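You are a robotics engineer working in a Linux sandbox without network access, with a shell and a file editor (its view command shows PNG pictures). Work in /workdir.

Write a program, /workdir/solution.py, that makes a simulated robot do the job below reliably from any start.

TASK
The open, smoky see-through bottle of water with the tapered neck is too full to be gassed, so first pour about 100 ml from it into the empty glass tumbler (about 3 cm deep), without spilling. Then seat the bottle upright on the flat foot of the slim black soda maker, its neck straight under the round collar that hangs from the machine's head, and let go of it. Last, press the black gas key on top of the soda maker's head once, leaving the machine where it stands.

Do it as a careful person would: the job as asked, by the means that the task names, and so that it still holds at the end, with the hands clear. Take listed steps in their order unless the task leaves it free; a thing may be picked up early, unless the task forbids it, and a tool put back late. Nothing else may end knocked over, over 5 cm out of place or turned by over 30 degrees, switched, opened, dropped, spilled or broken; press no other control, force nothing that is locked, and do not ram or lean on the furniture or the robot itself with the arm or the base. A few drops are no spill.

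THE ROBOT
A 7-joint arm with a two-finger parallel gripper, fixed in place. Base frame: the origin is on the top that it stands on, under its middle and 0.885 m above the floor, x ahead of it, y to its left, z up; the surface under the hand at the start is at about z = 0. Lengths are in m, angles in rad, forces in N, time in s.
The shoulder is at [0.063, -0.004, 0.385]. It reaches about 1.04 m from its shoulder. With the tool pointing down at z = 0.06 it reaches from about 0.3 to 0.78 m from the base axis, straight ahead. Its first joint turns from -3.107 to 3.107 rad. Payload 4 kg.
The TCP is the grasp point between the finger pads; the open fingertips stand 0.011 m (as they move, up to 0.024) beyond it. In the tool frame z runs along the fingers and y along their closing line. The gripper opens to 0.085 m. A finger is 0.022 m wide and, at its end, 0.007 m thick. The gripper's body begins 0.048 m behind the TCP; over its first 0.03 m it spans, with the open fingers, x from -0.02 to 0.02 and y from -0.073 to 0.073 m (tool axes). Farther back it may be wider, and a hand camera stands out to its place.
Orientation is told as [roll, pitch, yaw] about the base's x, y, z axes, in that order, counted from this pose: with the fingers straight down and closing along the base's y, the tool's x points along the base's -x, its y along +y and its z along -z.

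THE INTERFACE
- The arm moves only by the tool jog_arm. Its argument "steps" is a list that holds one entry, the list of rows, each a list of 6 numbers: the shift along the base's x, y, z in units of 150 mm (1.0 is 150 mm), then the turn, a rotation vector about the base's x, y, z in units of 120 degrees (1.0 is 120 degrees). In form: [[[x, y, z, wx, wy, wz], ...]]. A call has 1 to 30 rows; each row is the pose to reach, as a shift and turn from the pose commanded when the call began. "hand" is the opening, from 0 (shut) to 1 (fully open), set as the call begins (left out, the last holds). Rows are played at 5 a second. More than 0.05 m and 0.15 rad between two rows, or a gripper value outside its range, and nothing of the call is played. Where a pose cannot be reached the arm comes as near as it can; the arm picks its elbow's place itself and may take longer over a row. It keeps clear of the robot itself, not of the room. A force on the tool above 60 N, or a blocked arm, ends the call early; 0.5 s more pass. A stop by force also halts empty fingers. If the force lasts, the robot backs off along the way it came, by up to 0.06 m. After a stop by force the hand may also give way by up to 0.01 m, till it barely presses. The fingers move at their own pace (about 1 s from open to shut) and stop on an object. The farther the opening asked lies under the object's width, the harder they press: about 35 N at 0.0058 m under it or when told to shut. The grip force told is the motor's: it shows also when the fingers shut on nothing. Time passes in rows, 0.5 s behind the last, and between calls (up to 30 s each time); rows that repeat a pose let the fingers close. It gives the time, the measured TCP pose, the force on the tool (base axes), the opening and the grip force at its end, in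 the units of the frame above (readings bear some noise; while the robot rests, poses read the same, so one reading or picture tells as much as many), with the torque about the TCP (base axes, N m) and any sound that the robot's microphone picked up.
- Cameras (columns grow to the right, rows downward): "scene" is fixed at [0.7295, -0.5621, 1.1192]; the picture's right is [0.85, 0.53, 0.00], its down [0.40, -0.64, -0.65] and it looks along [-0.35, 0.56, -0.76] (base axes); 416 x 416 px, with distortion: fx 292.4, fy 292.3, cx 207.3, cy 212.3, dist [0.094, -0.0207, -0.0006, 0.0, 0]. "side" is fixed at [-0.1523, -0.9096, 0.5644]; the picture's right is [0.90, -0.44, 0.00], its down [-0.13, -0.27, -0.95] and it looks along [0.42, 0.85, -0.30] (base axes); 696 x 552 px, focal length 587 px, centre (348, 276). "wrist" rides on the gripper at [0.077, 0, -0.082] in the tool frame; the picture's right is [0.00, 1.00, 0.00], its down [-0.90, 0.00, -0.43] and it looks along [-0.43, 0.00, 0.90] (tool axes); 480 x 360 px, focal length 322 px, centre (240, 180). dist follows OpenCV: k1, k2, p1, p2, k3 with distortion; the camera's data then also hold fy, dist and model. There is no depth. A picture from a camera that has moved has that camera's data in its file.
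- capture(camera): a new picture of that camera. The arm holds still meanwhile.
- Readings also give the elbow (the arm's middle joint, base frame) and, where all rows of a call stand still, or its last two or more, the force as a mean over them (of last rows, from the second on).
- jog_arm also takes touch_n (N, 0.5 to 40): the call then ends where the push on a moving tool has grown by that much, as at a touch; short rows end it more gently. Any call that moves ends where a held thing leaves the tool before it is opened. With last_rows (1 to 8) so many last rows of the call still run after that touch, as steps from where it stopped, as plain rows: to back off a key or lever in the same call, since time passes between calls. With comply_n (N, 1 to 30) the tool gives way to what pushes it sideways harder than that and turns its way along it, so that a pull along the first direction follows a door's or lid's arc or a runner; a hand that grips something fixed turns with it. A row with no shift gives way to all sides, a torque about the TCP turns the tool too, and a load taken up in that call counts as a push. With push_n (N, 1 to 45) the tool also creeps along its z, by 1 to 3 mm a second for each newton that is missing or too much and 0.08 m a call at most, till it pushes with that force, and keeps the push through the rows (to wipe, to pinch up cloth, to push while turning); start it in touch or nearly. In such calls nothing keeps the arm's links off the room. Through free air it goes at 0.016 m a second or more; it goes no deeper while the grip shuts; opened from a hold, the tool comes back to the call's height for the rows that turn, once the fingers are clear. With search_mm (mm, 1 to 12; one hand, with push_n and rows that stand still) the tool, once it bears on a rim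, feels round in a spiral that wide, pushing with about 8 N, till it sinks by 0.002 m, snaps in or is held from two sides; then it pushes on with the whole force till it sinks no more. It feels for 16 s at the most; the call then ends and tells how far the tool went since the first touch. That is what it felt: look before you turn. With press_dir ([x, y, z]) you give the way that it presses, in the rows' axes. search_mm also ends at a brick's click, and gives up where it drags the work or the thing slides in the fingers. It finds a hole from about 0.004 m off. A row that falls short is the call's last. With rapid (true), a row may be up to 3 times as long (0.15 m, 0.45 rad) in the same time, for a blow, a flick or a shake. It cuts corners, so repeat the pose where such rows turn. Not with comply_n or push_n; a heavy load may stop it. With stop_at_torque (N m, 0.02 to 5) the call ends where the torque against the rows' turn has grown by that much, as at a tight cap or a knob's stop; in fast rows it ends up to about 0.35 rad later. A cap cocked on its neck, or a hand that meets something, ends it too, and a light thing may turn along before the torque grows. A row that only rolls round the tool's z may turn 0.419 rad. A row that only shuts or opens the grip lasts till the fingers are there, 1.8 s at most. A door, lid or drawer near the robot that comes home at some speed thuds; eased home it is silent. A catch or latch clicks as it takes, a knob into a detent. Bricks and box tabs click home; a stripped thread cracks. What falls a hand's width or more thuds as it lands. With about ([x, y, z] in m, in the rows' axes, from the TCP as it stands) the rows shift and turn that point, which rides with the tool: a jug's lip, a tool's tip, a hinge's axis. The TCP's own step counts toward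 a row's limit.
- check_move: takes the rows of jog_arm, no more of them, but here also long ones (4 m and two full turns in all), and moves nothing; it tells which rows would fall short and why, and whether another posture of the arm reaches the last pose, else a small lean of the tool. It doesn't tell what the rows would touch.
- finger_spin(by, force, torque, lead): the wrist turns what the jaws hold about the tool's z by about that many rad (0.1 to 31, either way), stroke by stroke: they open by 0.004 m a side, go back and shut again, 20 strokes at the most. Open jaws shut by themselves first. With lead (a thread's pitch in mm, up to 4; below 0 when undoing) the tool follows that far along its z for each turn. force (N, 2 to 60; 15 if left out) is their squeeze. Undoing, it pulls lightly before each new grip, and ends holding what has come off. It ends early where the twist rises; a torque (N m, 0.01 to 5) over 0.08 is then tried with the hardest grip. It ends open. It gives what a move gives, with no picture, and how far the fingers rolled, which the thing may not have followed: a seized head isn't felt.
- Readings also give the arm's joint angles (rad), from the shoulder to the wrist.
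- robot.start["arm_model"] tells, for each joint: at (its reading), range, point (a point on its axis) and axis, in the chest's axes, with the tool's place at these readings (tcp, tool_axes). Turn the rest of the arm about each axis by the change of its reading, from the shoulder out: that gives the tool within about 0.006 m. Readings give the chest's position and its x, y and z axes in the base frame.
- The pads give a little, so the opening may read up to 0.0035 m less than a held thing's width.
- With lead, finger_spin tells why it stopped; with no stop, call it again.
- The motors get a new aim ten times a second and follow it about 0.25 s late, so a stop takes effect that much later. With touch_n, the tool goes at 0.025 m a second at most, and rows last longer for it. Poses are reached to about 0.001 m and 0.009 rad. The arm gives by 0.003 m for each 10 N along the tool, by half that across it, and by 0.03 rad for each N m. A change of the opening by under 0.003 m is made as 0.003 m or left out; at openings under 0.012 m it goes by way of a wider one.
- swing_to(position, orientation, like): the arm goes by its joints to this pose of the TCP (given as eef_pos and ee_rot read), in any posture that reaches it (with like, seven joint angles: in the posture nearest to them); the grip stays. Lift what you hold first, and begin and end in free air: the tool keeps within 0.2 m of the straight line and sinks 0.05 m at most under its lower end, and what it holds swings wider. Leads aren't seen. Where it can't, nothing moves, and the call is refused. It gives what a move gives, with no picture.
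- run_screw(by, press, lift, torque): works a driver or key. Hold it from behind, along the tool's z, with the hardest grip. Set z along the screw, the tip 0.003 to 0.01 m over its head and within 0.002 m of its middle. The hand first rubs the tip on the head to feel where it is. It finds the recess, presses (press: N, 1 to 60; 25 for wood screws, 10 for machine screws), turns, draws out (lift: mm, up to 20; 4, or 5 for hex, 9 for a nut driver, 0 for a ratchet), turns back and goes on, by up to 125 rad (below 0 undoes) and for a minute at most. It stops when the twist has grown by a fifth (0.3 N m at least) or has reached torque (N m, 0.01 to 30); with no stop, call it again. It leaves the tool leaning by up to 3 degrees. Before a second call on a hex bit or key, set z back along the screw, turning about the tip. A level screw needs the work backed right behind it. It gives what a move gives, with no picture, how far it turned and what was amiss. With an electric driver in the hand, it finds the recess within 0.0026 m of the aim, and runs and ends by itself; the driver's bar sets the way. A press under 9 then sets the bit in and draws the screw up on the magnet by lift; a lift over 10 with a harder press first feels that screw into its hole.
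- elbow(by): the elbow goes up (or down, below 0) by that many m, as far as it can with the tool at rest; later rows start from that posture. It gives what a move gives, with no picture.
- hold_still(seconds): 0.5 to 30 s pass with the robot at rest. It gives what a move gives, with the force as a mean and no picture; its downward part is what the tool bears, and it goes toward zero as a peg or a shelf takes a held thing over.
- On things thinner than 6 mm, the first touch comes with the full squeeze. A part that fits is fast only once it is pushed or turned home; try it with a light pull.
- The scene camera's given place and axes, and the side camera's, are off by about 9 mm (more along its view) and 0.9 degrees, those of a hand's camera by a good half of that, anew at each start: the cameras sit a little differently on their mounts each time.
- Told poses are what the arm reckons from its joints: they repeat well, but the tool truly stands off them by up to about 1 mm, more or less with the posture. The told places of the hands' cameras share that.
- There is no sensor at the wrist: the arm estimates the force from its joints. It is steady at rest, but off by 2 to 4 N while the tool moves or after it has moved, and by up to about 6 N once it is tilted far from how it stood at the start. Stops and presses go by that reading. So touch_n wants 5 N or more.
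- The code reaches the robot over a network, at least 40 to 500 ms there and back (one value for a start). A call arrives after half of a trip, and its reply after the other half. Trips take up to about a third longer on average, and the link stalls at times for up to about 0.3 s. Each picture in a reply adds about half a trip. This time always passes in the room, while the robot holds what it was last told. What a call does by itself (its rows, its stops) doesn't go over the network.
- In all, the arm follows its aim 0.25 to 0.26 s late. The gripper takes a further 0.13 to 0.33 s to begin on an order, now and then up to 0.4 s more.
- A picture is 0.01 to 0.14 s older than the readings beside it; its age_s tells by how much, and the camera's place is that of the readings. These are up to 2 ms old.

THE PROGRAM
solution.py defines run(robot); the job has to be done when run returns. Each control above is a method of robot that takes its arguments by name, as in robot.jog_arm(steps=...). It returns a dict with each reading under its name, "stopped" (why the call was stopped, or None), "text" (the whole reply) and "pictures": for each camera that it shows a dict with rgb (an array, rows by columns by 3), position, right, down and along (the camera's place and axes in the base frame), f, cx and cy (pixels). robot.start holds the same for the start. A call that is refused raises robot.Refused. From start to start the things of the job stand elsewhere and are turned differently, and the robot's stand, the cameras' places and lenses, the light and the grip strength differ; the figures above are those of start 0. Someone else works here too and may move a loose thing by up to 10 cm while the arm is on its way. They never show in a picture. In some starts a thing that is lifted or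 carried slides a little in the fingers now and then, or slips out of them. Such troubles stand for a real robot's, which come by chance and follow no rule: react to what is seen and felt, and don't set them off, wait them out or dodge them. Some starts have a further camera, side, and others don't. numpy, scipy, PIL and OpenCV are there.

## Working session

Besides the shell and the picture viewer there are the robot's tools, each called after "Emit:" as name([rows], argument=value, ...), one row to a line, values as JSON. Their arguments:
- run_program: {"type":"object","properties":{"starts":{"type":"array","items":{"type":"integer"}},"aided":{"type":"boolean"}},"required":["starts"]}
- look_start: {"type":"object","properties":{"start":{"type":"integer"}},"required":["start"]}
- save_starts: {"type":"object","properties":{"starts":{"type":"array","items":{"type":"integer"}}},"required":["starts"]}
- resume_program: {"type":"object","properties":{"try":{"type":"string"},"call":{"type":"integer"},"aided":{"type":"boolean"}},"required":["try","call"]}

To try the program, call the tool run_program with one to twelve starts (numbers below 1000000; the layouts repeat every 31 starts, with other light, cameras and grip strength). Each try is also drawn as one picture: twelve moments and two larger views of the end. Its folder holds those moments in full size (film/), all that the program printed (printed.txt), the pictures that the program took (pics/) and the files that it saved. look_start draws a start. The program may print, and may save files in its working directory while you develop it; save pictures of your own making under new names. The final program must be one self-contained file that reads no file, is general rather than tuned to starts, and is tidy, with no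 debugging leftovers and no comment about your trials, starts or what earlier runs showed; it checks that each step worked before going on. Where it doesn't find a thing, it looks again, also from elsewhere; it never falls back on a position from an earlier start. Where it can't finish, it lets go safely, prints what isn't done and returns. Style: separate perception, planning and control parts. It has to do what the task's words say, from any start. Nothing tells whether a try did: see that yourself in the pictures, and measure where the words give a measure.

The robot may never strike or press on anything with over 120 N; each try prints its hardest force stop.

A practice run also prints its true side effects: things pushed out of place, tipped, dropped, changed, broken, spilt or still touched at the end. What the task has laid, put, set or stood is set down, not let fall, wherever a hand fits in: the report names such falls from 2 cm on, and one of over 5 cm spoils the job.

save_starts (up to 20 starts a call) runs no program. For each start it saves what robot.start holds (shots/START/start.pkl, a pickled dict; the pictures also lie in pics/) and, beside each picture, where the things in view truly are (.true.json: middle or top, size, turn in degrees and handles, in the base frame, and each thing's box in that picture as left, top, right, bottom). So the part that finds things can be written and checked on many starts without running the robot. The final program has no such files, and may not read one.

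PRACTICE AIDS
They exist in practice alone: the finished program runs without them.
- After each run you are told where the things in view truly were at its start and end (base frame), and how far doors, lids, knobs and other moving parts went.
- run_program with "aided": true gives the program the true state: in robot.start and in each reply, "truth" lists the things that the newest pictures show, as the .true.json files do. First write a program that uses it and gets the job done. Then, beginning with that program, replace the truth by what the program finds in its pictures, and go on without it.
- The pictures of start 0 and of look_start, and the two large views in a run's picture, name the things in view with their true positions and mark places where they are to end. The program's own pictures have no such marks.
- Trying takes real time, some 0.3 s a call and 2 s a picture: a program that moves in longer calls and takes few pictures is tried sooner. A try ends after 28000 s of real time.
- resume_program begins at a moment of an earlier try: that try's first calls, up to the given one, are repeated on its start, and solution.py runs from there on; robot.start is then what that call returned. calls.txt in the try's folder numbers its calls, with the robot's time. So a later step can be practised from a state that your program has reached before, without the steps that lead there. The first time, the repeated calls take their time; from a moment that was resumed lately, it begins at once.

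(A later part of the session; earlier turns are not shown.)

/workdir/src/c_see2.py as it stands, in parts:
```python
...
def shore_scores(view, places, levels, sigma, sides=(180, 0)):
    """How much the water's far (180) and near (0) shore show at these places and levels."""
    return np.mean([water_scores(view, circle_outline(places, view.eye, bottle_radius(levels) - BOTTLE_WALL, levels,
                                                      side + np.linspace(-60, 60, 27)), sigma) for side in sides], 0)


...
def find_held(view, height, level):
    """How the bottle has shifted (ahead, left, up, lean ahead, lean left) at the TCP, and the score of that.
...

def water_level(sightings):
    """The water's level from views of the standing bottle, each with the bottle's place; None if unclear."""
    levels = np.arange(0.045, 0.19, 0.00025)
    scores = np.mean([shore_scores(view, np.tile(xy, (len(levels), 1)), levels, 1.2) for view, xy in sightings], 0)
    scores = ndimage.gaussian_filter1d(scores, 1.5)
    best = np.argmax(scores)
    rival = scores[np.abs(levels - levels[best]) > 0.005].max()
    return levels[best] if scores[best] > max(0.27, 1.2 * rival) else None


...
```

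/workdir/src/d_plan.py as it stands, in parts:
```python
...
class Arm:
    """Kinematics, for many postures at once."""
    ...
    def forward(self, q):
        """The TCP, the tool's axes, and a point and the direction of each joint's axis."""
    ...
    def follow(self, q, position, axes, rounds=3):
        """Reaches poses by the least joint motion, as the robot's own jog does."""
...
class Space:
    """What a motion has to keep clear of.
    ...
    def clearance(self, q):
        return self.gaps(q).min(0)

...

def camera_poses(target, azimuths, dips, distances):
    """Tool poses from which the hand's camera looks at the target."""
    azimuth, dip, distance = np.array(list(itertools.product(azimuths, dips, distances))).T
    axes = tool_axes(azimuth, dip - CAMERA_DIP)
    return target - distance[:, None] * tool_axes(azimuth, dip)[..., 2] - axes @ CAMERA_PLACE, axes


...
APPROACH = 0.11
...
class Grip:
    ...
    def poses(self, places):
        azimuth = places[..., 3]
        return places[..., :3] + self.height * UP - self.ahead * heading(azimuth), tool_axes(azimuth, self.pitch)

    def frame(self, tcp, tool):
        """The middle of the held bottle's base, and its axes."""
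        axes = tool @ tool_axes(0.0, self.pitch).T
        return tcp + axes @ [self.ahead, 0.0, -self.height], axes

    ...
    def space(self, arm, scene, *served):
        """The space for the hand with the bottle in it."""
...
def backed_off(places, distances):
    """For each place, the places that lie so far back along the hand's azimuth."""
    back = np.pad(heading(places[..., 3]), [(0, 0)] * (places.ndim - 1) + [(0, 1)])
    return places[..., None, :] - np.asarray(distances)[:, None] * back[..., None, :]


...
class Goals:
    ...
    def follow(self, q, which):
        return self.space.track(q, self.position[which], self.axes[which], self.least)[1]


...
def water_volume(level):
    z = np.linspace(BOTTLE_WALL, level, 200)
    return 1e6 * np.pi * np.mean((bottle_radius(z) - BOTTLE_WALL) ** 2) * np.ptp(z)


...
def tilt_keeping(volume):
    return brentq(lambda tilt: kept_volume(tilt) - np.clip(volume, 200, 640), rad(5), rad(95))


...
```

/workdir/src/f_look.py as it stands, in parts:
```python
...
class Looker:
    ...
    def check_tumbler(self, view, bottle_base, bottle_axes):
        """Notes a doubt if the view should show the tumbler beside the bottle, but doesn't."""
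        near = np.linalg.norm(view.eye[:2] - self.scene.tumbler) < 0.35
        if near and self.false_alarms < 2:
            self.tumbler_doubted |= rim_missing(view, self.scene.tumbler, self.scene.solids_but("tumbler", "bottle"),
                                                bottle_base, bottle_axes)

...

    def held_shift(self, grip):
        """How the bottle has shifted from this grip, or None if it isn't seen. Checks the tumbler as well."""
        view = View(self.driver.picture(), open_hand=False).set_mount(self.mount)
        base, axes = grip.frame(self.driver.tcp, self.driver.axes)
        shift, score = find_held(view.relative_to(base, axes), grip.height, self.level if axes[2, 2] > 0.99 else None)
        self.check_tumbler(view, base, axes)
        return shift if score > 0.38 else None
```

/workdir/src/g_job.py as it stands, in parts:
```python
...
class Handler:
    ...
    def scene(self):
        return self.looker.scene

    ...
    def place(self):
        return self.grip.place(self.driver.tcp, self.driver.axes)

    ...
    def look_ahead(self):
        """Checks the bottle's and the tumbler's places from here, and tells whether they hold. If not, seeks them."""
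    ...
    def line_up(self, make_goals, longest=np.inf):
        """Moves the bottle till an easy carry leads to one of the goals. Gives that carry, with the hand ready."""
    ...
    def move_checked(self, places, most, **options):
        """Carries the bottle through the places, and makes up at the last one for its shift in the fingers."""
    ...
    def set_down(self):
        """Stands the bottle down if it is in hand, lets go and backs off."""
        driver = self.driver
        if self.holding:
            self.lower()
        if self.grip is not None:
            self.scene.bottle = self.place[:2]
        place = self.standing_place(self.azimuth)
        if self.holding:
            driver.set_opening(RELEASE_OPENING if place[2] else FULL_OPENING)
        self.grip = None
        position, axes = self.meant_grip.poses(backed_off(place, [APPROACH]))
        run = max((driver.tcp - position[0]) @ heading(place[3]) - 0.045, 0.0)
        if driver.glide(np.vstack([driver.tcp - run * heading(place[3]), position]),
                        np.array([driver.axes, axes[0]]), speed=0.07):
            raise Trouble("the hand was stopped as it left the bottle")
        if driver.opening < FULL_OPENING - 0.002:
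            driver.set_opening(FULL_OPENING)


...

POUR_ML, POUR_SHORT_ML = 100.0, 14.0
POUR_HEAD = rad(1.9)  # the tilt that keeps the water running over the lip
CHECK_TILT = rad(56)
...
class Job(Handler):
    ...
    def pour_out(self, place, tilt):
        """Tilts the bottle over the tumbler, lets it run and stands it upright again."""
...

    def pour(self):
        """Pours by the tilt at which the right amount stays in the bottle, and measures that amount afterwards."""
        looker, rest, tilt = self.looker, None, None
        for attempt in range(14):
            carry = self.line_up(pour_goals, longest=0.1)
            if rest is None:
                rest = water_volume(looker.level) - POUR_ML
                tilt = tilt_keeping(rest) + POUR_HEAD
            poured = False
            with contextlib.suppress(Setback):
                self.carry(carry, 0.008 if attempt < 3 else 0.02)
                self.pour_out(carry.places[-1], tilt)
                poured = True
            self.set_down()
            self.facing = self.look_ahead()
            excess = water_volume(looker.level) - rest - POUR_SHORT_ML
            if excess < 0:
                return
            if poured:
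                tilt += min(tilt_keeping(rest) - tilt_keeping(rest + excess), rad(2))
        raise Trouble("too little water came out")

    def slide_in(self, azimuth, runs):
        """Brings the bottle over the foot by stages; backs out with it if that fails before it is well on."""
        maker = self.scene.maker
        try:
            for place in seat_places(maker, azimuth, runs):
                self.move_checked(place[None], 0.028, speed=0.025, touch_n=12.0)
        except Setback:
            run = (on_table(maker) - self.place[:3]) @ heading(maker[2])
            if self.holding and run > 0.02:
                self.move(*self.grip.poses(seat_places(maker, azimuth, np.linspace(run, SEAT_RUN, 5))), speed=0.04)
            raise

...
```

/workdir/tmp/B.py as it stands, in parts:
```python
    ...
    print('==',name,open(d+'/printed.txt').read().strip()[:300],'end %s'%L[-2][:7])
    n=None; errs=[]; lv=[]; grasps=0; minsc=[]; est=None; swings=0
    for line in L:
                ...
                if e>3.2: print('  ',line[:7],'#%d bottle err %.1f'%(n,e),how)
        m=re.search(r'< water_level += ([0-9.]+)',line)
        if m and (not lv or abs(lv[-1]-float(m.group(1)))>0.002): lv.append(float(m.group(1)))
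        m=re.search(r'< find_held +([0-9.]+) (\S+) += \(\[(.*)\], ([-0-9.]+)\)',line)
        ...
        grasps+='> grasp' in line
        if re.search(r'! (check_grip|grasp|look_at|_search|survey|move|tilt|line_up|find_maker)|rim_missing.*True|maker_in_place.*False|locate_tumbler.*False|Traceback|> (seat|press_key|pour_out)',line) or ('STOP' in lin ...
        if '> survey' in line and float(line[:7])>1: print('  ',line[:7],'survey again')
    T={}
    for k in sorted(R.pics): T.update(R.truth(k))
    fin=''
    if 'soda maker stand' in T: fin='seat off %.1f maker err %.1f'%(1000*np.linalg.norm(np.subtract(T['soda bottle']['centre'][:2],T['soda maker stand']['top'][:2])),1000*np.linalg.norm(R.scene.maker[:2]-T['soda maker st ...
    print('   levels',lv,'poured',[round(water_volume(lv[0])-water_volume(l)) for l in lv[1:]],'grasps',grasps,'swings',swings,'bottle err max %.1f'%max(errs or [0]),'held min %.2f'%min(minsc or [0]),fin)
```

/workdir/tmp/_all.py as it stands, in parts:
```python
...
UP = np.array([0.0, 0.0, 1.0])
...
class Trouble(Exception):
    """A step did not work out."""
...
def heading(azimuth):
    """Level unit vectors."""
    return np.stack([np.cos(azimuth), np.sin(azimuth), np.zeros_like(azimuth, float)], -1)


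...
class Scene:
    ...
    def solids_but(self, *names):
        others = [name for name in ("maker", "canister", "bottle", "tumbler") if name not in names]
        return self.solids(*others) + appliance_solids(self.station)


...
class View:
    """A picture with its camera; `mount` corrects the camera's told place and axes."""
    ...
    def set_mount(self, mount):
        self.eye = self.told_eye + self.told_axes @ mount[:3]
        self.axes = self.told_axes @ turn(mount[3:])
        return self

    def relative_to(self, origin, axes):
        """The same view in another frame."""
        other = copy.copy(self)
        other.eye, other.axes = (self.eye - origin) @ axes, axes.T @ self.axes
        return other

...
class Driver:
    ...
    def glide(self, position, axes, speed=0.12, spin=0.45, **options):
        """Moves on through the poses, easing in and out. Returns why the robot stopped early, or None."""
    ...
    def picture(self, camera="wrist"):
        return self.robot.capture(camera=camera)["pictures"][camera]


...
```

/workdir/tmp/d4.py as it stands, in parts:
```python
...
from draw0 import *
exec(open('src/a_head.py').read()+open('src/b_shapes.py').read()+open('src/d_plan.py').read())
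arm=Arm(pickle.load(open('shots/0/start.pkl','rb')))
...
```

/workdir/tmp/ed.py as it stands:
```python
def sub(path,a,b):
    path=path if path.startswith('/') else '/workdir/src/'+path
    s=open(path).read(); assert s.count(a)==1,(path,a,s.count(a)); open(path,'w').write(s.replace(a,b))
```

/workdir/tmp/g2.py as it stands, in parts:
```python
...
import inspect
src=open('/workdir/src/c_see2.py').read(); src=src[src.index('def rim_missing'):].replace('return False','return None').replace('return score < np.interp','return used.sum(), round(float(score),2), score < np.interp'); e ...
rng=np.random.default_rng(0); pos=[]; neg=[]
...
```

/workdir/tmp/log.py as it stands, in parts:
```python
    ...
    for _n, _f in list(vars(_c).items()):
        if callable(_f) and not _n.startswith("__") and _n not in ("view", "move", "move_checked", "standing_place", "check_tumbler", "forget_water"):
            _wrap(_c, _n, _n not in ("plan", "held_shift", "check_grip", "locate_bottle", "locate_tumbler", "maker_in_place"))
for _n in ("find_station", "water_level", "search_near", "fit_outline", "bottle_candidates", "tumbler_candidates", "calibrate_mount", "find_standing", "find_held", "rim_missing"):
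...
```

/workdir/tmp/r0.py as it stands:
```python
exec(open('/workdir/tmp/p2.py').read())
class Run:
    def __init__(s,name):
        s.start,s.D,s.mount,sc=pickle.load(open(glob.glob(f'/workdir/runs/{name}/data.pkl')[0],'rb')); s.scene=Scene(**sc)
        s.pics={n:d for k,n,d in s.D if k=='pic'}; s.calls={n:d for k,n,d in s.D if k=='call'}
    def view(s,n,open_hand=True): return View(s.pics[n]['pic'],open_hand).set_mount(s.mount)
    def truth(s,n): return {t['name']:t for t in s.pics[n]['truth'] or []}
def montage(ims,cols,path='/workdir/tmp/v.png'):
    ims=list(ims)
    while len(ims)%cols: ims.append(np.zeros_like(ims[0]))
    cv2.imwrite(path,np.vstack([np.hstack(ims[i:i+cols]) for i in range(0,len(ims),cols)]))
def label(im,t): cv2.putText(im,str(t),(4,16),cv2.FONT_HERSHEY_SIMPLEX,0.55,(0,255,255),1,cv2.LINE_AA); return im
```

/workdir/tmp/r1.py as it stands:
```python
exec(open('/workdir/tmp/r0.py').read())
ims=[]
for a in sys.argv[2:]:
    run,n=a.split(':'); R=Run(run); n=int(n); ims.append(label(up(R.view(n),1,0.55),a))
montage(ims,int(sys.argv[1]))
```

```bash
cd /workdir && cp -r src tmp/src_013 && python - <<'E'
exec(open('/workdir/tmp/ed.py').read())
sub('c_see2.py','''def water_level(sightings):
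    """The water's level from views of the standing bottle, each with the bottle's place; None if unclear."""
    levels = np.arange(0.045, 0.19, 0.00025)
    scores = np.mean([shore_scores(view, np.tile(xy, (len(levels), 1)), levels, 1.2) for view, xy in sightings], 0)
''','''def water_level(sightings, sides=(180, 0)):
    """The water's level from views of the upright bottle, each with the bottle's place; None if unclear."""
    levels = np.arange(0.045, 0.19, 0.00025)
    scores = np.mean([shore_scores(view, np.tile(xy, (len(levels), 1)), levels, 1.2, sides)
                      for view, xy in sightings], 0)
''')
sub('f_look.py','''    def held_shift(self, grip):
        """How the bottle has shifted from this grip, or None if it isn't seen. Checks the tumbler as well."""
        view = View(self.driver.picture(), open_hand=False).set_mount(self.mount)
        base, axes = grip.frame(self.driver.tcp, self.driver.axes)
        shift, score = find_held(view.relative_to(base, axes), grip.height, self.level if axes[2, 2] > 0.99 else None)
        self.check_tumbler(view, base, axes)
        return shift if score > 0.38 else None
''','''    def held_view(self):
        return View(self.driver.picture(), open_hand=False).set_mount(self.mount)

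    def held_shift(self, grip):
        """How the bottle has shifted from this grip, or None if it isn't seen. Checks the tumbler as well."""
        view, (base, axes) = self.held_view(), grip.frame(self.driver.tcp, self.driver.axes)
        shift, score = find_held(view.relative_to(base, axes), grip.height, self.level if axes[2, 2] > 0.99 else None)
        self.check_tumbler(view, base, axes)
        return shift if score > 0.38 else None

    def held_level(self, grip):
        """The water's level in the upright bottle in hand, to be compared within one hold; None if unclear."""
        view = self.held_view().relative_to(*grip.frame(self.driver.tcp, self.driver.axes))
        shift, _ = find_held(view, grip.height, None)
        if np.abs(shift[:3]).max() > 0.005:
            return None
        return water_level([(view.relative_to(shift[2] * UP, np.eye(3)), shift[:2])], sides=(180,))
''')
sub('g_job.py','''POUR_ML, POUR_SHORT_ML = 100.0, 14.0
''','''POUR_ML, POUR_SHORT_ML, LAST_PORTION_ML = 100.0, 14.0, 35.0
''')
s=open('src/g_job.py').read()
a=s.index('    def pour(self):'); b=s.index('    def slide_in(')
s=s[:a]+'''    def pour_portions(self, place, rest):
        """Pours till `rest` stays in the bottle. What each portion takes out corrects the tilt for the next."""
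        looker, head = self.looker, POUR_HEAD
        level, before = looker.level, looker.held_level(self.grip)
        for aim in (rest + LAST_PORTION_ML, rest, rest, rest):
            tilt = tilt_keeping(aim) + head
            self.pour_out(place, tilt)
            self.move_checked(place[None], 0.028)
            after = looker.held_level(self.grip)
            volume = aim if None in (before, after) else water_volume(level + after - before)
            if volume < rest + 0.6 * POUR_SHORT_ML:
                return
            head = tilt - tilt_keeping(volume)

    def pour(self):
        """Pours, and measures what is left in the bottle once it stands again."""
        looker, rest = self.looker, None
        for attempt in range(14):
            carry = self.line_up(pour_goals, longest=0.1)
            rest = rest or water_volume(looker.level) - POUR_ML
            with contextlib.suppress(Setback):
                self.carry(carry, 0.008 if attempt < 3 else 0.02)
                self.pour_portions(carry.places[-1], rest)
            self.set_down()
            self.facing = self.look_ahead()
            if water_volume(looker.level) < rest + POUR_SHORT_ML:
                return
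        raise Trouble("too little water came out")

'''+s[b:]
open('src/g_job.py','w').write(s)
sub('g_job.py','''        position, axes = self.meant_grip.poses(backed_off(place, [APPROACH]))
        run = max((driver.tcp - position[0]) @ heading(place[3]) - 0.045, 0.0)
        if driver.glide(np.vstack([driver.tcp - run * heading(place[3]), position]),
                        np.array([driver.axes, axes[0]]), speed=0.07):
''','''        end = self.meant_grip.poses(backed_off(place, [APPROACH]))[0][0]
        path = way_out(Space(self.arm, self.scene.solids_but("bottle")), driver.q, driver.tcp, end)
        if driver.glide(path, np.tile(driver.axes, (len(path), 1, 1)), speed=0.07):
''')
sub('d_plan.py','''def camera_poses(''','''def way_out(space, q, start, end):
    """The TCP's path from start to end without a turn; raised or cut short, if that keeps the hand clearer."""
    reach, lift = np.array(list(itertools.product((1.0, 0.5), (0.0, 0.03, 0.06, 0.12)))).T
    share = np.linspace(0.0, 1.0, 13)[1:, None]
    paths = start + reach[:, None, None] * share * (end - start) + lift[:, None, None] * np.minimum(3 * share, 1) * UP
    q, gaps = np.tile(q, (len(paths), 1)), np.full(len(paths), 0.008)
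    tool = space.arm.forward(q)[1]
    for position in paths.transpose(1, 0, 2):
        q, reached = space.arm.follow(q, position, tool)
        gaps = np.minimum(gaps, np.where(reached, space.clearance(q), -0.1))
    return paths[np.argmax(gaps - 0.05 * lift + 0.012 * reach)]


def camera_poses(''')
sub('/workdir/tmp/log.py','"plan", "held_shift",','"plan", "held_shift", "held_level",')
sub('/workdir/tmp/log.py','("view", "move",','("view", "held_view", "move",')
E
cat > tmp/w4.py <<'E'
exec(open('/workdir/tmp/r0.py').read())
import os,re
for d in sorted(glob.glob('/workdir/runs/01[1-3]*')):
    name=os.path.basename(d); R=Run(name); arm=Arm(R.start); L=open(d+'/log.txt').read().split('\n'); out=[]
    for i,line in enumerate(L):
        if '> set_down' in line:
            ns=[]
            for l in L[i+1:]:
                if '> look_ahead' in l: break
                m=re.search(r'#(\d+) rows (\d+) (\S*)',l)
                if m and m.group(3)=='tcp' : ns.append(int(m.group(1)))
            n=ns[-1]; a,b=R.calls[n-1],R.calls[n]
            path=way_out(Space(arm,R.scene.solids_but('bottle')),np.array(a['joint angles']),np.array(a['eef_pos']),np.array(b['eef_pos']))
            out.append(np.round(np.linalg.norm(path[-1]-b['eef_pos'])*1000))
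    print(name,out)
E
python build.py tmp/log.py; python tmp/w4.py
```

```text
Traceback (most recent call last):
  File "/workdir/tmp/w4.py", line 12, in <module>
    n=ns[-1]; a,b=R.calls[n-1],R.calls[n]
      ~~^^^^
IndexError: list index out of range
```

```bash
cd /workdir && sed -i "s/m=re.search(r'#(\\\\d+) rows (\\\\d+) (\\\\S\*)',l)/m=re.search(r'#(\\\\d+) rows (\\\\d+) +(\\\\S*)',l)/" tmp/w4.py && grep -n "m=re" tmp/w4.py && python tmp/w4.py | sed 's/np.float64//g'
```

```text
10:                m=re.search(r'#(\d+) rows (\d+) +(\S*)',l)
011_start1 [(0.0), (0.0), (0.0), (0.0), (0.0), (0.0), (0.0), (0.0)]
011_start2 [(0.0), (0.0), (0.0)]
011_start3 [(0.0), (0.0)]
011_start5 [(0.0), (0.0), (0.0)]
011_start8 [(0.0), (0.0), (0.0)]
011_start9 [(0.0), (0.0), (0.0)]
012_start10 [(0.0), (0.0), (0.0)]
012_start11 [(0.0), (0.0), (0.0)]
012_start12 [(0.0), (0.0)]
012_start4 [(0.0), (0.0), (0.0), (0.0), (0.0)]
012_start6 [(0.0), (0.0), (0.0), (0.0), (0.0)]
012_start7 [(0.0), (0.0), (0.0), (0.0)]
013_start13 [(0.0), (0.0), (0.0), (0.0), (30.0), (0.0), (0.0)]
013_start14 [(0.0), (0.0), (0.0)]
013_start15 [(0.0), (0.0), (0.0)]
013_start17 [(0.0), (0.0), (0.0)]
013_start18 [(0.0), (0.0), (0.0), (0.0)]
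013_start19 [(0.0), (0.0), (0.0)]
```

Emit:
run_program(starts=[39,40,42,44,31,34], aided=true)

```text
start 39: the program ran to its end; ended at 417 s after 204 calls; force stops 0; side effects: none; picture: runs/014_start39/film.png
truly, at the start (base frame, m): soda bottle middle [0.504, 0.387, 0.111], turned 55.0 degrees; tumbler middle [0.02, 0.372, 0.046], turned 95.0 degrees; soda maker stand top [0.521, 0.575, 0.016], turned -45.0 degrees; soda maker gas key middle [0.539, 0.593, 0.34], slid to -0.0 (shut 0.0, open 0.004)
truly, at the end (base frame, m): tumbler middle [0.02, 0.372, 0.046], turned 95.0 degrees; ice maker lid middle [0.391, 0.719, 0.407], turned to -0.0 degrees (shut 0.0, open 100.0); coffee canister lid middle [0.602, 0.501, 0.21], turned 135.0 degrees; soda maker middle [0.555, 0.604, 0.19], turned -45.0 degrees; ice maker ice key middle [0.209, 0.831, 0.416], slid to -0.0 (shut 0.0, open 0.004)
truly, parts that move: soda maker gas key slides from 0 (shut) to 4 (open) mm: -0 at the start, -0 to 4 on the way, -0 at the end; ice maker lid turns from 0 (shut) to 100 (open) degrees: -0 at the start, -0 to -0 on the way, -0 at the end; soda maker bottle collar slides from 0 (shut) to 30 (open) mm: 0 at the start, 0 to 0 on the way, 0 at the end; ice maker ice key slides from 0 (shut) to 4 (open) mm: -0 at the start, -0 to -0 on the way, -0 at the end; coffee machine lid turns from 0 (shut) to 100 (open) degrees: -0 at the start, -0 to -0 on the way, -0 at the end

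start 40: the program ran to its end; ended at 283 s after 127 calls; force stops 0; side effects: none; picture: runs/014_start40/film.png
truly, at the start (base frame, m): soda bottle middle [0.51, 0.037, 0.111], turned -93.0 degrees; tumbler middle [0.181, 0.257, 0.046], turned -143.0 degrees; soda maker stand top [0.775, 0.038, 0.016], turned -90.0 degrees; soda maker gas key middle [0.8, 0.038, 0.34], slid to -0.0 (shut 0.0, open 0.004)
truly, at the end (base frame, m): tumbler middle [0.181, 0.257, 0.046], turned -143.0 degrees; ice maker lid middle [0.785, 0.232, 0.407], turned to -0.0 degrees (shut 0.0, open 100.0); coffee canister lid middle [0.78, -0.072, 0.21], turned 90.0 degrees; soda maker middle [0.82, 0.035, 0.19], turned -90.0 degrees; ice maker ice key middle [0.735, 0.44, 0.416], slid to -0.0 (shut 0.0, open 0.004)
truly, parts that move: soda maker gas key slides from 0 (shut) to 4 (open) mm: -0 at the start, -0 to 4 on the way, -0 at the end; ice maker lid turns from 0 (shut) to 100 (open) degrees: -0 at the start, -0 to -0 on the way, -0 at the end; soda maker bottle collar slides from 0 (shut) to 30 (open) mm: 0 at the start, 0 to 0 on the way, 0 at the end; coffee machine lid turns from 0 (shut) to 100 (open) degrees: -0 at the start, -0 to -0 on the way, -0 at the end; ice maker ice key slides from 0 (shut) to 4 (open) mm: -0 at the start, -0 to -0 on the way, -0 at the end

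start 42: the program ran to its end; ended at 338 s after 143 calls; force stops 0; side effects: none; picture: runs/014_start42/film.png
truly, at the start (base frame, m): soda bottle middle [0.389, 0.235, 0.111], turned 171.0 degrees; tumbler middle [0.34, -0.012, 0.046], turned -86.0 degrees; soda maker stand top [0.312, 0.625, 0.016], turned 0.0 degrees; soda maker gas key middle [0.312, 0.65, 0.34], slid to -0.0 (shut 0.0, open 0.004); soda maker bottle collar middle [0.312, 0.625, 0.269], slid to 0.0 (shut 0.0, open 0.03); ice maker lid middle [0.119, 0.635, 0.407], turned to -0.0 degrees (shut 0.0, open 100.0)
truly, at the end (base frame, m): soda bottle middle [0.312, 0.624, 0.127], turned 112.0 degrees; tumbler middle [0.34, -0.012, 0.046], turned -86.0 degrees; soda maker gas key middle [0.312, 0.65, 0.34], slid to -0.0 (shut 0.0, open 0.004); ice maker lid middle [0.119, 0.635, 0.407], turned to -0.0 degrees (shut 0.0, open 100.0); soda maker bottle collar middle [0.312, 0.625, 0.269], slid to 0.0 (shut 0.0, open 0.03); coffee canister lid middle [0.422, 0.63, 0.21], turned 180.0 degrees; soda maker middle [0.316, 0.67, 0.19], turned 0.0 degrees; ice maker ice key middle [-0.09, 0.585, 0.416], slid to -0.0 (shut 0.0, open 0.004)
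truly, parts that move: soda maker gas key slides from 0 (shut) to 4 (open) mm: -0 at the start, -0 to 4 on the way, -0 at the end; soda maker bottle collar slides from 0 (shut) to 30 (open) mm: 0 at the start, 0 to 0 on the way, 0 at the end; ice maker lid turns from 0 (shut) to 100 (open) degrees: -0 at the start, -0 to -0 on the way, -0 at the end; ice maker ice key slides from 0 (shut) to 4 (open) mm: -0 at the start, -0 to -0 on the way, -0 at the end

start 44: the program ran to its end; ended at 284 s after 129 calls; force stops 0; side effects: none; picture: runs/014_start44/film.png
truly, at the start (base frame, m): soda bottle middle [0.447, 0.4, 0.111], turned -68.0 degrees; tumbler middle [0.443, 0.015, 0.046], turned 84.0 degrees; soda maker stand top [0.312, 0.625, 0.016], turned 0.0 degrees; soda maker gas key middle [0.312, 0.65, 0.34], slid to -0.0 (shut 0.0, open 0.004)
truly, at the end (base frame, m): tumbler middle [0.443, 0.015, 0.046], turned 84.0 degrees; ice maker lid middle [0.119, 0.635, 0.407], turned to -0.0 degrees (shut 0.0, open 100.0); coffee canister lid middle [0.422, 0.63, 0.21], turned 180.0 degrees; soda maker middle [0.316, 0.67, 0.19], turned 0.0 degrees; ice maker ice key middle [-0.09, 0.585, 0.416], slid to -0.0 (shut 0.0, open 0.004)
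truly, parts that move: soda maker gas key slides from 0 (shut) to 4 (open) mm: -0 at the start, -0 to 4 on the way, -0 at the end; ice maker lid turns from 0 (shut) to 100 (open) degrees: -0 at the start, -0 to -0 on the way, -0 at the end; ice maker ice key slides from 0 (shut) to 4 (open) mm: -0 at the start, -0 to -0 on the way, -0 at the end; soda maker bottle collar slides from 0 (shut) to 30 (open) mm: 0 at the start, 0 to 0 on the way, 0 at the end

start 31: the program ran to its end; ended at 99 s after 47 calls; force stops 0; side effects: none; picture: runs/014_start31/film.png
truly, at the start (base frame, m): soda bottle middle [0.334, -0.013, 0.111], turned -90.0 degrees; tumbler middle [0.215, -0.318, 0.046], turned 178.0 degrees; soda maker stand top [0.733, 0.151, 0.016], turned -45.0 degrees; soda maker gas key middle [0.751, 0.168, 0.34], slid to -0.0 (shut 0.0, open 0.004)
truly, at the end (base frame, m): soda bottle middle [0.414, -0.249, 0.111], turned -84.0 degrees; tumbler middle [0.215, -0.318, 0.046], turned 178.0 degrees; soda maker stand top [0.733, 0.151, 0.016], turned -45.0 degrees; soda maker gas key middle [0.751, 0.168, 0.34], slid to -0.0 (shut 0.0, open 0.004)
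truly, parts that move: soda maker gas key slides from 0 (shut) to 4 (open) mm: -0 at the start, -0 to -0 on the way, -0 at the end; ice maker lid turns from 0 (shut) to 100 (open) degrees: -0 at the start, -0 to -0 on the way, -0 at the end; ice maker ice key slides from 0 (shut) to 4 (open) mm: -0 at the start, -0 to -0 on the way, -0 at the end; coffee machine lid turns from 0 (shut) to 100 (open) degrees: -0 at the start, -0 to -0 on the way, -0 at the end; soda maker bottle collar slides from 0 (shut) to 30 (open) mm: 0 at the start, 0 to 0 on the way, 0 at the end
Not done: pouring the water, seating the bottle, pressing the gas key (the hand was stopped as it left the bottle).

start 34: the program ran to its end; ended at 238 s after 109 calls; force stops 0; side effects: none; picture: runs/014_start34/film.png
truly, at the start (base frame, m): soda bottle middle [0.218, 0.429, 0.111], turned -72.0 degrees; tumbler middle [0.14, 0.276, 0.046], turned -116.0 degrees; soda maker stand top [0.486, 0.54, 0.016], turned -45.0 degrees; soda maker gas key middle [0.503, 0.557, 0.34], slid to -0.0 (shut 0.0, open 0.004); coffee machine lid middle [-0.079, 0.776, 0.346], turned to -0.0 degrees (shut 0.0, open 100.0)
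truly, at the end (base frame, m): soda bottle middle [0.485, 0.541, 0.127], turned -165.0 degrees; tumbler middle [0.14, 0.276, 0.046], turned -116.0 degrees; soda maker gas key middle [0.503, 0.557, 0.34], slid to -0.0 (shut 0.0, open 0.004); ice maker lid middle [0.356, 0.684, 0.407], turned to -0.0 degrees (shut 0.0, open 100.0); soda maker bottle collar middle [0.486, 0.54, 0.269], slid to 0.0 (shut 0.0, open 0.03); coffee canister lid middle [0.567, 0.465, 0.21], turned 135.0 degrees; soda maker middle [0.52, 0.569, 0.19], turned -45.0 degrees; ice maker ice key middle [0.173, 0.795, 0.416], slid to -0.0 (shut 0.0, open 0.004)
truly, parts that move: soda maker gas key slides from 0 (shut) to 4 (open) mm: -0 at the start, -0 to 4 on the way, -0 at the end; coffee machine lid turns from 0 (shut) to 100 (open) degrees: -0 at the start, -0 to -0 on the way, -0 at the end; ice maker lid turns from 0 (shut) to 100 (open) degrees: -0 at the start, -0 to -0 on the way, -0 at the end; soda maker bottle collar slides from 0 (shut) to 30 (open) mm: 0 at the start, 0 to 0 on the way, 0 at the end; ice maker ice key slides from 0 (shut) to 4 (open) mm: -0 at the start, -0 to -0 on the way, -0 at the end
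```

```bash
cd /workdir && python - <<'E'
exec(open('/workdir/tmp/ed.py').read())
p='/workdir/tmp/B.py'
sub(p,"        if m and (not lv or abs(lv[-1]-float(m.group(1)))>0.002): lv.append(float(m.group(1)))","        if m and 'sides' in line: hl.append(float(m.group(1)))\n        elif m and (not lv or abs(lv[-1]-float(m.group(1)))>0.004): lv.append(float(m.group(1)))\n        elif m: lv[-1]=float(m.group(1))\n        if '< held_level' in line and 'None' in line: print(line)\n        if '> pour_portions' in line and hl: HL.append(hl); hl=[]")
sub(p,"m=re.search(r'< water_level += ([0-9.]+)',line)","m=re.search(r'< water_level .*= ([0-9.]+)',line)")
sub(p,"est=None; swings=0","est=None; swings=0; hl=[]; HL=[]")
sub(p,"'grasps',grasps","'in hand',[[round((h[0]-x)*4072) for x in h[1:]] for h in HL+[hl]],'grasps',grasps")
sub(p,"|> (seat|press_key|pour_out)","")
sub(p,"or ('HEARD' in line)","or ('HEARD' in line and 'touch_n\\': 26' not in line)")
sub(p,"""    T={}
    for k in sorted(R.pics): T.update(R.truth(k))""","""    T={}
    for k in sorted(R.pics):
        t=R.truth(k).get('tumbler')
        if t and 'tumbler' in T and t['centre']!=T['tumbler']['centre']: print('   #%d tumbler moved'%k,T['tumbler']['centre'],t['centre'])
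        T.update(R.truth(k))""")
E
python tmp/B.py '014*' | cut -c1-200
```

```text
== 014_start31 Not done: pouring the water, seating the bottle, pressing the gas key (the hand was stopped as it left the bottle). end   99.1 
     71.5  #33 shift [ 10.7 -13.4] 9.2deg 0.76 ERR [-3.4 -0.6  2.2] 9deg
    71.5 ! check_grip Setback the bottle slid in the fingers
     94.9  #45 shift [ 15.1 -14.8] 11.6deg 0.62 ERR [-5.5 -0.5  2.5] 11deg
    94.9 ! check_grip Setback the bottle slid in the fingers
    99.1 . #47 rows 12 tcp [0.3779, -0.3, 0.1106] F [-1.2, -0.3, 3.1] op 0.0227 STOP stopped in row 2: the held thing left the tool; the commanded pose is now the measured one gf 4 
    99.1 ! line_up Trouble the hand was stopped as it left the bottle
   levels [0.1175] poured [] in hand [[]] grasps 2 swings 13 bottle err max 2.0 held min 0.63 seat off 528.2 maker err 2.9
== 014_start34  end  237.7 
   levels [0.1178, 0.092] poured [105] in hand [[62, 102]] grasps 2 swings 21 bottle err max 1.1 held min 0.54 seat off 1.4 maker err 0.4
== 014_start39  end  417.2 
     37.2  #16 bottle NOT located s0.60 [0.504, 0.387, 0.111]
     39.4  #18 bottle NOT located s0.36 [0.504, 0.387, 0.111]
     41.2  #20 bottle NOT located s0.24 [0.504, 0.387, 0.111]
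     43.5  #22 bottle NOT located s0.18 [0.504, 0.387, 0.111]
     43.5  survey again
     83.7  #41 bottle NOT located s0.34 [0.504, 0.387, 0.111]
     86.2  #43 bottle NOT located s0.58 [0.504, 0.387, 0.111]
     88.6  #45 bottle NOT located s0.37 [0.504, 0.387, 0.111]
     92.0  #47 bottle NOT located s0.36 [0.504, 0.387, 0.111]
     95.0  #49 bottle NOT located s0.54 [0.504, 0.387, 0.111]
     95.0  survey again
    148.0 < locate_tumbler = False cpu 0.0
    151.0 < locate_tumbler = False cpu 0.0
    153.0 < locate_tumbler = False cpu 0.0
    155.0 < locate_tumbler = False cpu 0.0
    155.0  survey again
    390.7  #193 bottle err 4.0 f0.45
   levels [0.118, 0.0943] poured [96] in hand [[77, 99]] grasps 3 swings 70 bottle err max 4.0 held min 0.69 seat off 1.0 maker err 0.2
== 014_start40  end  283.3 
   levels [0.117, 0.0923] poured [101] in hand [[77, 101]] grasps 3 swings 22 bottle err max 1.2 held min 0.59 seat off 1.0 maker err 0.8
== 014_start42  end  338.2 
     80.5  #33 shift [ 13.2 -15.6] 4.3deg 0.77 ERR [-2.4  0.4  1.5] 4deg
    80.5 ! check_grip Setback the bottle slid in the fingers
    253.1  #105 shift [-12.2 -16.7] 0.2deg 0.82 
    253.1 ! check_grip Setback the bottle slid in the fingers
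    294.0  #125 shift [-0.4 -3.1] -1.3deg 0.84 
   levels [0.1175, 0.0923] poured [103] in hand [[76, 101]] grasps 4 swings 26 bottle err max 1.5 held min 0.56 seat off 1.0 maker err 0.1
== 014_start44  end  283.4 
   levels [0.1178, 0.0948] poured [94] in hand [[89, 98]] grasps 3 swings 24 bottle err max 1.6 held min 0.56 seat off 2.0 maker err 0.7
```

```bash
cd /workdir && awk '$1>=55' runs/014_start31/log.txt | grep -v -E "rim_missing|held_shift|check_grip  0|water_level|fit_outline|search_near|> tilt|> look|< look|> rise" | sed -E 's/ +/ /g' | cut -c1-220; python tmp/r1.py 2 014_start31:33 014_start31:45
```

```text
 57.5 . #23 rows 9 tcp [0.3447, -0.1249, 0.1251] F [-0.8, -1.2, 1.6] op 0.0853 gf 0 
 59.8 . #24 rows 8 {'touch_n': 9.0} tcp [0.346, -0.1265, 0.1002] F [-0.8, -0.8, 1.6] op 0.0853 gf 0 
 59.8 . #25 picture wrist soda bottle [0.334, -0.013, 0.111] tumbler [0.215, -0.318, 0.046] 
 59.8 < locate_bottle = True cpu 0.1
 59.8 < face_bottle = True cpu 0.3
 59.8 > carry Carry([0.3349, -0.0134, 0.015, 1.6581]->[0.1688, -0.4295, 0.015, -0.1131] cost 12.8) 
 59.8 > grasp Grip(0.1000 18.0 0.0030) 1.6581 
 61.4 . #26 rows 3 tcp [0.34, -0.0809, 0.1005] F [-1.1, -3.2, 0.4] op 0.0853 gf 0 
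 61.4 . #27 picture wrist soda bottle [0.334, -0.013, 0.111] tumbler [0.215, -0.318, 0.046] 
 61.4 < find_standing [0.3349, -0.0134] 0.1175 = ([0.3346, -0.0149], 0.4089) cpu 0.3
 61.4 < locate_bottle = True cpu 0.4
 64.8 . #28 rows 10 tcp [0.3353, -0.0178, 0.0994] F [-1.4, -3.3, 2.7] op 0.0853 gf 0 
 66.8 . #29 rows 1 {'hand': 0.0} tcp [0.3349, -0.018, 0.0995] F [-1.4, -2.5, 2.6] op 0.0742 gf 39 
 67.9 . #30 rows 2 tcp [0.3353, -0.0162, 0.1154] F [-0.2, -0.5, -3.8] op 0.0742 gf 40 
 67.9 . #31 picture wrist soda bottle [0.335, -0.011, 0.127] 1 tumbler [0.215, -0.318, 0.046] 
 67.9 < find_held 0.1000 0.1175 = ([0.0012, -0.0002, 0.0002, -0.0349, -0.002], 0.9123) cpu 0.7
 71.5 . #32 rows 10 tcp [0.3755, -0.1481, 0.1156] F [-1.3, 3.7, 1.0] op 0.0745 gf 39 
 71.5 . #33 picture wrist soda bottle [0.381, -0.13, 0.111] tumbler [0.215, -0.318, 0.046] 
 71.5 < find_held 0.1000 0.1175 = ([0.0107, -0.0009, -0.0134, 0.1609, -0.0084], 0.7671) cpu 0.7
 71.5 ! check_grip Setback the bottle slid in the fingers
 71.5 ! carry Setback the bottle slid in the fingers
 71.5 > set_down 
 71.5 > lower 
 74.3 . #34 rows 13 {'touch_n': 6.0} tcp [0.3748, -0.1513, 0.1156] F [-0.9, 1.2, 1.6] op 0.0745 STOP stopped in row 6: the force on the tool changed by as much as was asked; the commanded pos gf 39 
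 76.3 . #35 rows 1 {'hand': 1.0} tcp [0.3749, -0.151, 0.1156] F [-0.4, 0.5, 1.0] op 0.0853 gf 0 
 79.8 . #36 rows 13 tcp [0.3448, -0.2591, 0.0984] F [1.3, 0.7, -0.2] op 0.0853 gf 0 
 79.8 . #37 picture wrist soda bottle [0.381, -0.13, 0.111] tumbler [0.215, -0.318, 0.046] 
 79.8 < locate_bottle = True cpu 0.1
 79.8 < plan Goals(480, 3.9) = Carry([0.3808, -0.1302, 0.015, 1.3963]->[0.1688, -0.4295, 0.015, 0.1309] cost 15.2) cpu 2.1
 79.8 < plan Goals(400, 4.9) = Carry(here [0.3808, -0.1302, 0.015, 1.3019]->[0.1991, -0.4376, 0.015, 0.0041] cost 9.8) cpu 0.7
 79.8 > face_bottle Carry(here [0.3808, -0.1302, 0.015, 1.3019]->[0.1991, -0.4376, 0.015, 0.0041] cost 9.8) 
 79.8 < face_bottle = True cpu 0.0
 79.8 > carry Carry(here [0.3808, -0.1302, 0.015, 1.3019]->[0.1991, -0.4376, 0.015, 0.0041] cost 9.8) 
 79.8 > grasp Grip(0.1000 18.0 0.0030) 1.3019 
 85.1 . #38 rows 5 tcp [0.3627, -0.1958, 0.1] F [-0.4, -3.1, 1.1] op 0.0853 gf 0 
 85.1 . #39 picture wrist soda bottle [0.381, -0.13, 0.111] tumbler [0.215, -0.318, 0.046] 
 85.1 < locate_bottle = True cpu 0.0
 88.4 . #40 rows 11 tcp [0.38, -0.1339, 0.0998] F [-1.0, -2.0, 0.4] op 0.0853 gf 0 
 90.4 . #41 rows 1 {'hand': 0.0} tcp [0.3798, -0.1339, 0.0998] F [-1.1, -1.3, 0.6] op 0.0745 gf 39 
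 91.3 . #42 rows 1 tcp [0.3801, -0.1335, 0.1143] F [-1.0, -0.7, -6.4] op 0.0745 gf 39 
 91.3 . #43 picture wrist soda bottle [0.381, -0.129, 0.126] tumbler [0.215, -0.318, 0.046] 
 91.3 < find_held 0.1000 0.1175 = ([0.0003, -0.0003, 0.001, -0.0085, 0.0001], 0.9288) cpu 0.6
 94.9 . #44 rows 10 tcp [0.3898, -0.284, 0.1172] F [0.2, 4.0, 3.5] op 0.0720 gf 38 
 94.9 . #45 picture wrist soda bottle [0.405, -0.263, 0.111] tumbler [0.215, -0.318, 0.046] 
 94.9 < find_held 0.1000 0.1175 = ([0.0151, -0.0003, -0.0148, 0.2029, -0.0027], 0.6285) cpu 0.5
 94.9 ! check_grip Setback the bottle slid in the fingers
 94.9 ! carry Setback the bottle slid in the fingers
 94.9 > set_down 
 94.9 > lower 
 98.0 . #46 rows 14 {'touch_n': 6.0} tcp [0.3819, -0.2946, 0.1106] F [-1.2, 1.1, 4.9] op 0.0626 STOP stopped in row 9: the held thing left the tool; the commanded pose is now the measured one gf 5 
 99.1 . #47 rows 12 tcp [0.3779, -0.3, 0.1106] F [-1.2, -0.3, 3.1] op 0.0227 STOP stopped in row 2: the held thing left the tool; the commanded pose is now the measured one gf 4 
 99.1 ! set_down Trouble the hand was stopped as it left the bottle
 99.1 ! line_up Trouble the hand was stopped as it left the bottle
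 99.1 ! pour Trouble the hand was stopped as it left the bottle
 99.1 scene Scene(station=array([0.7358, 0.1504, 0.7943]), maker=array([0.7358, 0.1504, 0.7943]), canister=array([0.8185, 0.0762]), bottle=array([ 0.3892, -0.2855]), tumbler=array([ 0.2148, -0.3187]))
```

View /workdir/tmp/v.png

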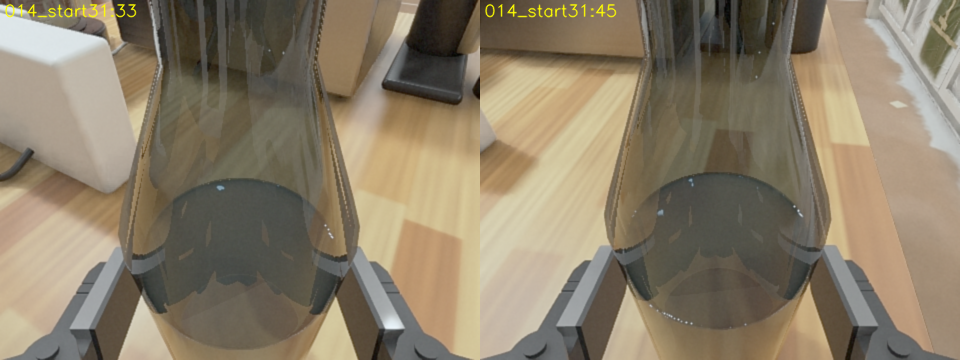

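```bash
cd /workdir && awk '$1<=185' runs/014_start39/log.txt | grep -E "picture|candidates|search_near|water_level|find_standing|tumbler_outline|calibrate|survey" | grep -v "fit_outline bottle" | sed -E 's/ +/ /g' | cut -c1-150 | awk '$1>=30' | head -70; python tmp/r1.py 3 014_start39:16 014_start39:18 014_start39:43 014_start39:49 014_start39:5 014_start39:7
```

```text
 37.2 . #16 picture wrist soda bottle [0.504, 0.387, 0.111] tumbler [0.02, 0.372, 0.046] 
 37.2 < search_near bottle_outline [0.494, 0.386] 0.0210 = ([0.5065, 0.3879], 0.6000) cpu 0.1
 37.2 < water_level = None cpu 0.0
 37.2 < bottle_candidates = ([0.59, 0.422], [0.518, 0.392], [0.65, 0.578]) cpu 0.1
 39.4 . #18 picture wrist soda bottle [0.504, 0.387, 0.111] tumbler [0.02, 0.372, 0.046] 
 39.4 < search_near bottle_outline [0.59, 0.422] 0.0210 = ([0.6029, 0.4406], 0.3600) cpu 0.0
 39.4 < water_level = None cpu 0.0
 39.4 < bottle_candidates = ([0.5, 0.38], [0.482, 0.458], [0.434, 0.536]) cpu 0.1
 41.2 . #20 picture wrist soda bottle [0.504, 0.387, 0.111] tumbler [0.02, 0.372, 0.046] 
 41.2 < search_near bottle_outline [0.548, 0.392] 0.0210 = ([0.5362, 0.3736], 0.2400) cpu 0.1
 41.2 < water_level = None cpu 0.0
 41.2 < bottle_candidates = ([0.464, 0.446], [0.494, 0.392], [0.434, 0.536]) cpu 0.1
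 43.5 . #22 picture wrist soda bottle [0.504, 0.387, 0.111] tumbler [0.02, 0.372, 0.046] 
 43.5 < search_near bottle_outline [0.464, 0.446] 0.0210 = ([0.4504, 0.4396], 0.1800) cpu 0.1
 43.5 < water_level = None cpu 0.0
 43.5 < bottle_candidates = ([0.512, 0.356], [0.506, 0.434], [0.548, 0.398]) cpu 0.1
 43.5 > survey 
 51.4 . #26 picture wrist soda bottle [0.504, 0.387, 0.111] tumbler [0.02, 0.372, 0.046] 
 57.9 . #29 picture wrist soda bottle [0.504, 0.387, 0.111] tumbler [0.02, 0.372, 0.046] 
 61.3 . #31 picture wrist soda bottle [0.504, 0.387, 0.111] tumbler [0.02, 0.372, 0.046] 
 63.6 . #33 picture wrist soda bottle [0.504, 0.387, 0.111] tumbler [0.02, 0.372, 0.046] 
 66.1 . #35 picture wrist soda bottle [0.504, 0.387, 0.111] tumbler [0.02, 0.372, 0.046] 
 72.2 . #38 picture wrist soda bottle [0.504, 0.387, 0.111] tumbler [0.02, 0.372, 0.046] 
 72.2 > calibrate 
 72.2 < calibrate_mount [0.0014, -0.0061, 0.0053, 0.0013, -0.0053, -0.0023] = [0.0012, -0.0059, 0.006, 0.0006, -0.0056, -0.0031] cpu 4.2
 72.2 < bottle_candidates = ([0.512, 0.386], [0.662, 0.56], [0.464, 0.506]) cpu 0.2
 83.7 . #41 picture wrist soda bottle [0.504, 0.387, 0.111] tumbler [0.02, 0.372, 0.046] 
 83.7 < search_near bottle_outline [0.512, 0.386] 0.0210 = ([0.5133, 0.3794], 0.3400) cpu 0.0
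 83.7 < water_level = None cpu 0.0
 83.7 < bottle_candidates = ([0.494, 0.386], [0.59, 0.422], [0.662, 0.59]) cpu 0.1
 86.2 . #43 picture wrist soda bottle [0.504, 0.387, 0.111] tumbler [0.02, 0.372, 0.046] 
 86.2 < search_near bottle_outline [0.494, 0.386] 0.0210 = ([0.5055, 0.3858], 0.5800) cpu 0.0
 86.2 < water_level = None cpu 0.0
 86.2 < bottle_candidates = ([0.494, 0.386], [0.464, 0.428], [0.596, 0.422]) cpu 0.1
 88.6 . #45 picture wrist soda bottle [0.504, 0.387, 0.111] tumbler [0.02, 0.372, 0.046] 
 88.6 < search_near bottle_outline [0.662, 0.56] 0.0210 = ([0.6419, 0.5237], 0.3704) cpu 0.0
 88.6 < water_level = None cpu 0.0
 88.6 < bottle_candidates = () cpu 0.1
 92.0 . #47 picture wrist soda bottle [0.504, 0.387, 0.111] tumbler [0.02, 0.372, 0.046] 
 92.0 < search_near bottle_outline [0.464, 0.506] 0.0210 = ([0.4856, 0.5194], 0.3600) cpu 0.0
 92.0 < water_level = None cpu 0.0
 92.0 < bottle_candidates = ([0.512, 0.368], [0.512, 0.464]) cpu 0.1
 95.0 . #49 picture wrist soda bottle [0.504, 0.387, 0.111] tumbler [0.02, 0.372, 0.046] 
 95.0 < search_near bottle_outline [0.512, 0.368] 0.0210 = ([0.5143, 0.3871], 0.5400) cpu 0.0
 95.0 < water_level = None cpu 0.0
 95.0 < bottle_candidates = ([0.518, 0.392], [0.644, 0.572], [0.59, 0.422]) cpu 0.1
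 95.0 > survey 
 104.5 . #52 picture wrist soda bottle [0.504, 0.387, 0.111] tumbler [0.02, 0.372, 0.046] 
 110.6 . #55 picture wrist soda bottle [0.504, 0.387, 0.111] tumbler [0.02, 0.372, 0.046] 
 116.2 . #58 picture wrist soda bottle [0.504, 0.387, 0.111] tumbler [0.02, 0.372, 0.046] 
 123.0 . #61 picture wrist soda bottle [0.504, 0.387, 0.111] tumbler [0.02, 0.372, 0.046] 
 123.0 > calibrate 
 123.0 < calibrate_mount [0.0012, -0.0059, 0.006, 0.0006, -0.0056, -0.0031] = [0.0012, -0.006, 0.006, -0.0002, -0.0058, -0.003] cpu 4.0
 123.0 < bottle_candidates = ([0.512, 0.356], [0.65, 0.566], [0.53, 0.428]) cpu 0.1
 136.1 . #66 picture wrist soda bottle [0.504, 0.387, 0.111] tumbler [0.02, 0.372, 0.046] 
 136.1 < search_near bottle_outline [0.512, 0.356] 0.0210 = ([0.5052, 0.387], 0.7000) cpu 0.0
 136.1 < water_level = 0.1175 cpu 0.0
 136.1 < water_level = 0.1175 cpu 0.0
 136.1 > _search tumbler tumbler_candidates close_view locate_tumbler 
 136.1 < tumbler_candidates = ([0.468, 0.454], [0.542, 0.45]) cpu 0.8
 136.1 > look_at tumbler tumbler_outline [0.468, 0.454] 0.0800 <(24,)> (55, 68) (0.3000, 0.3600) 
 148.0 . #71 picture wrist soda bottle [0.504, 0.387, 0.111] tumbler [0.02, 0.372, 0.046] 
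 148.0 < fit_outline tumbler_outline [0.468, 0.454] line=True = ([0.4829, 0.4478], 0.0851) cpu 0.0
 148.0 < tumbler_candidates = ([0.504, 0.46], [0.454, 0.514], [0.566, 0.422]) cpu 0.6
 148.0 > look_at tumbler tumbler_outline [0.504, 0.46] 0.0800 <(24,)> (55, 68) (0.3000, 0.3600) 
 151.0 . #73 picture wrist soda bottle [0.504, 0.387, 0.111] tumbler [0.02, 0.372, 0.046] 
 151.0 < fit_outline tumbler_outline [0.504, 0.46] line=True = ([0.5022, 0.4704], 0.0833) cpu 0.0
 151.0 < tumbler_candidates = ([0.478, 0.456], [0.532, 0.452]) cpu 0.6
 151.0 > look_at tumbler tumbler_outline [0.542, 0.45] 0.0800 <(24,)> (55, 68) (0.3000, 0.3600) 
 153.0 . #75 picture wrist soda bottle [0.504, 0.387, 0.111] tumbler [0.02, 0.372, 0.046] 
```

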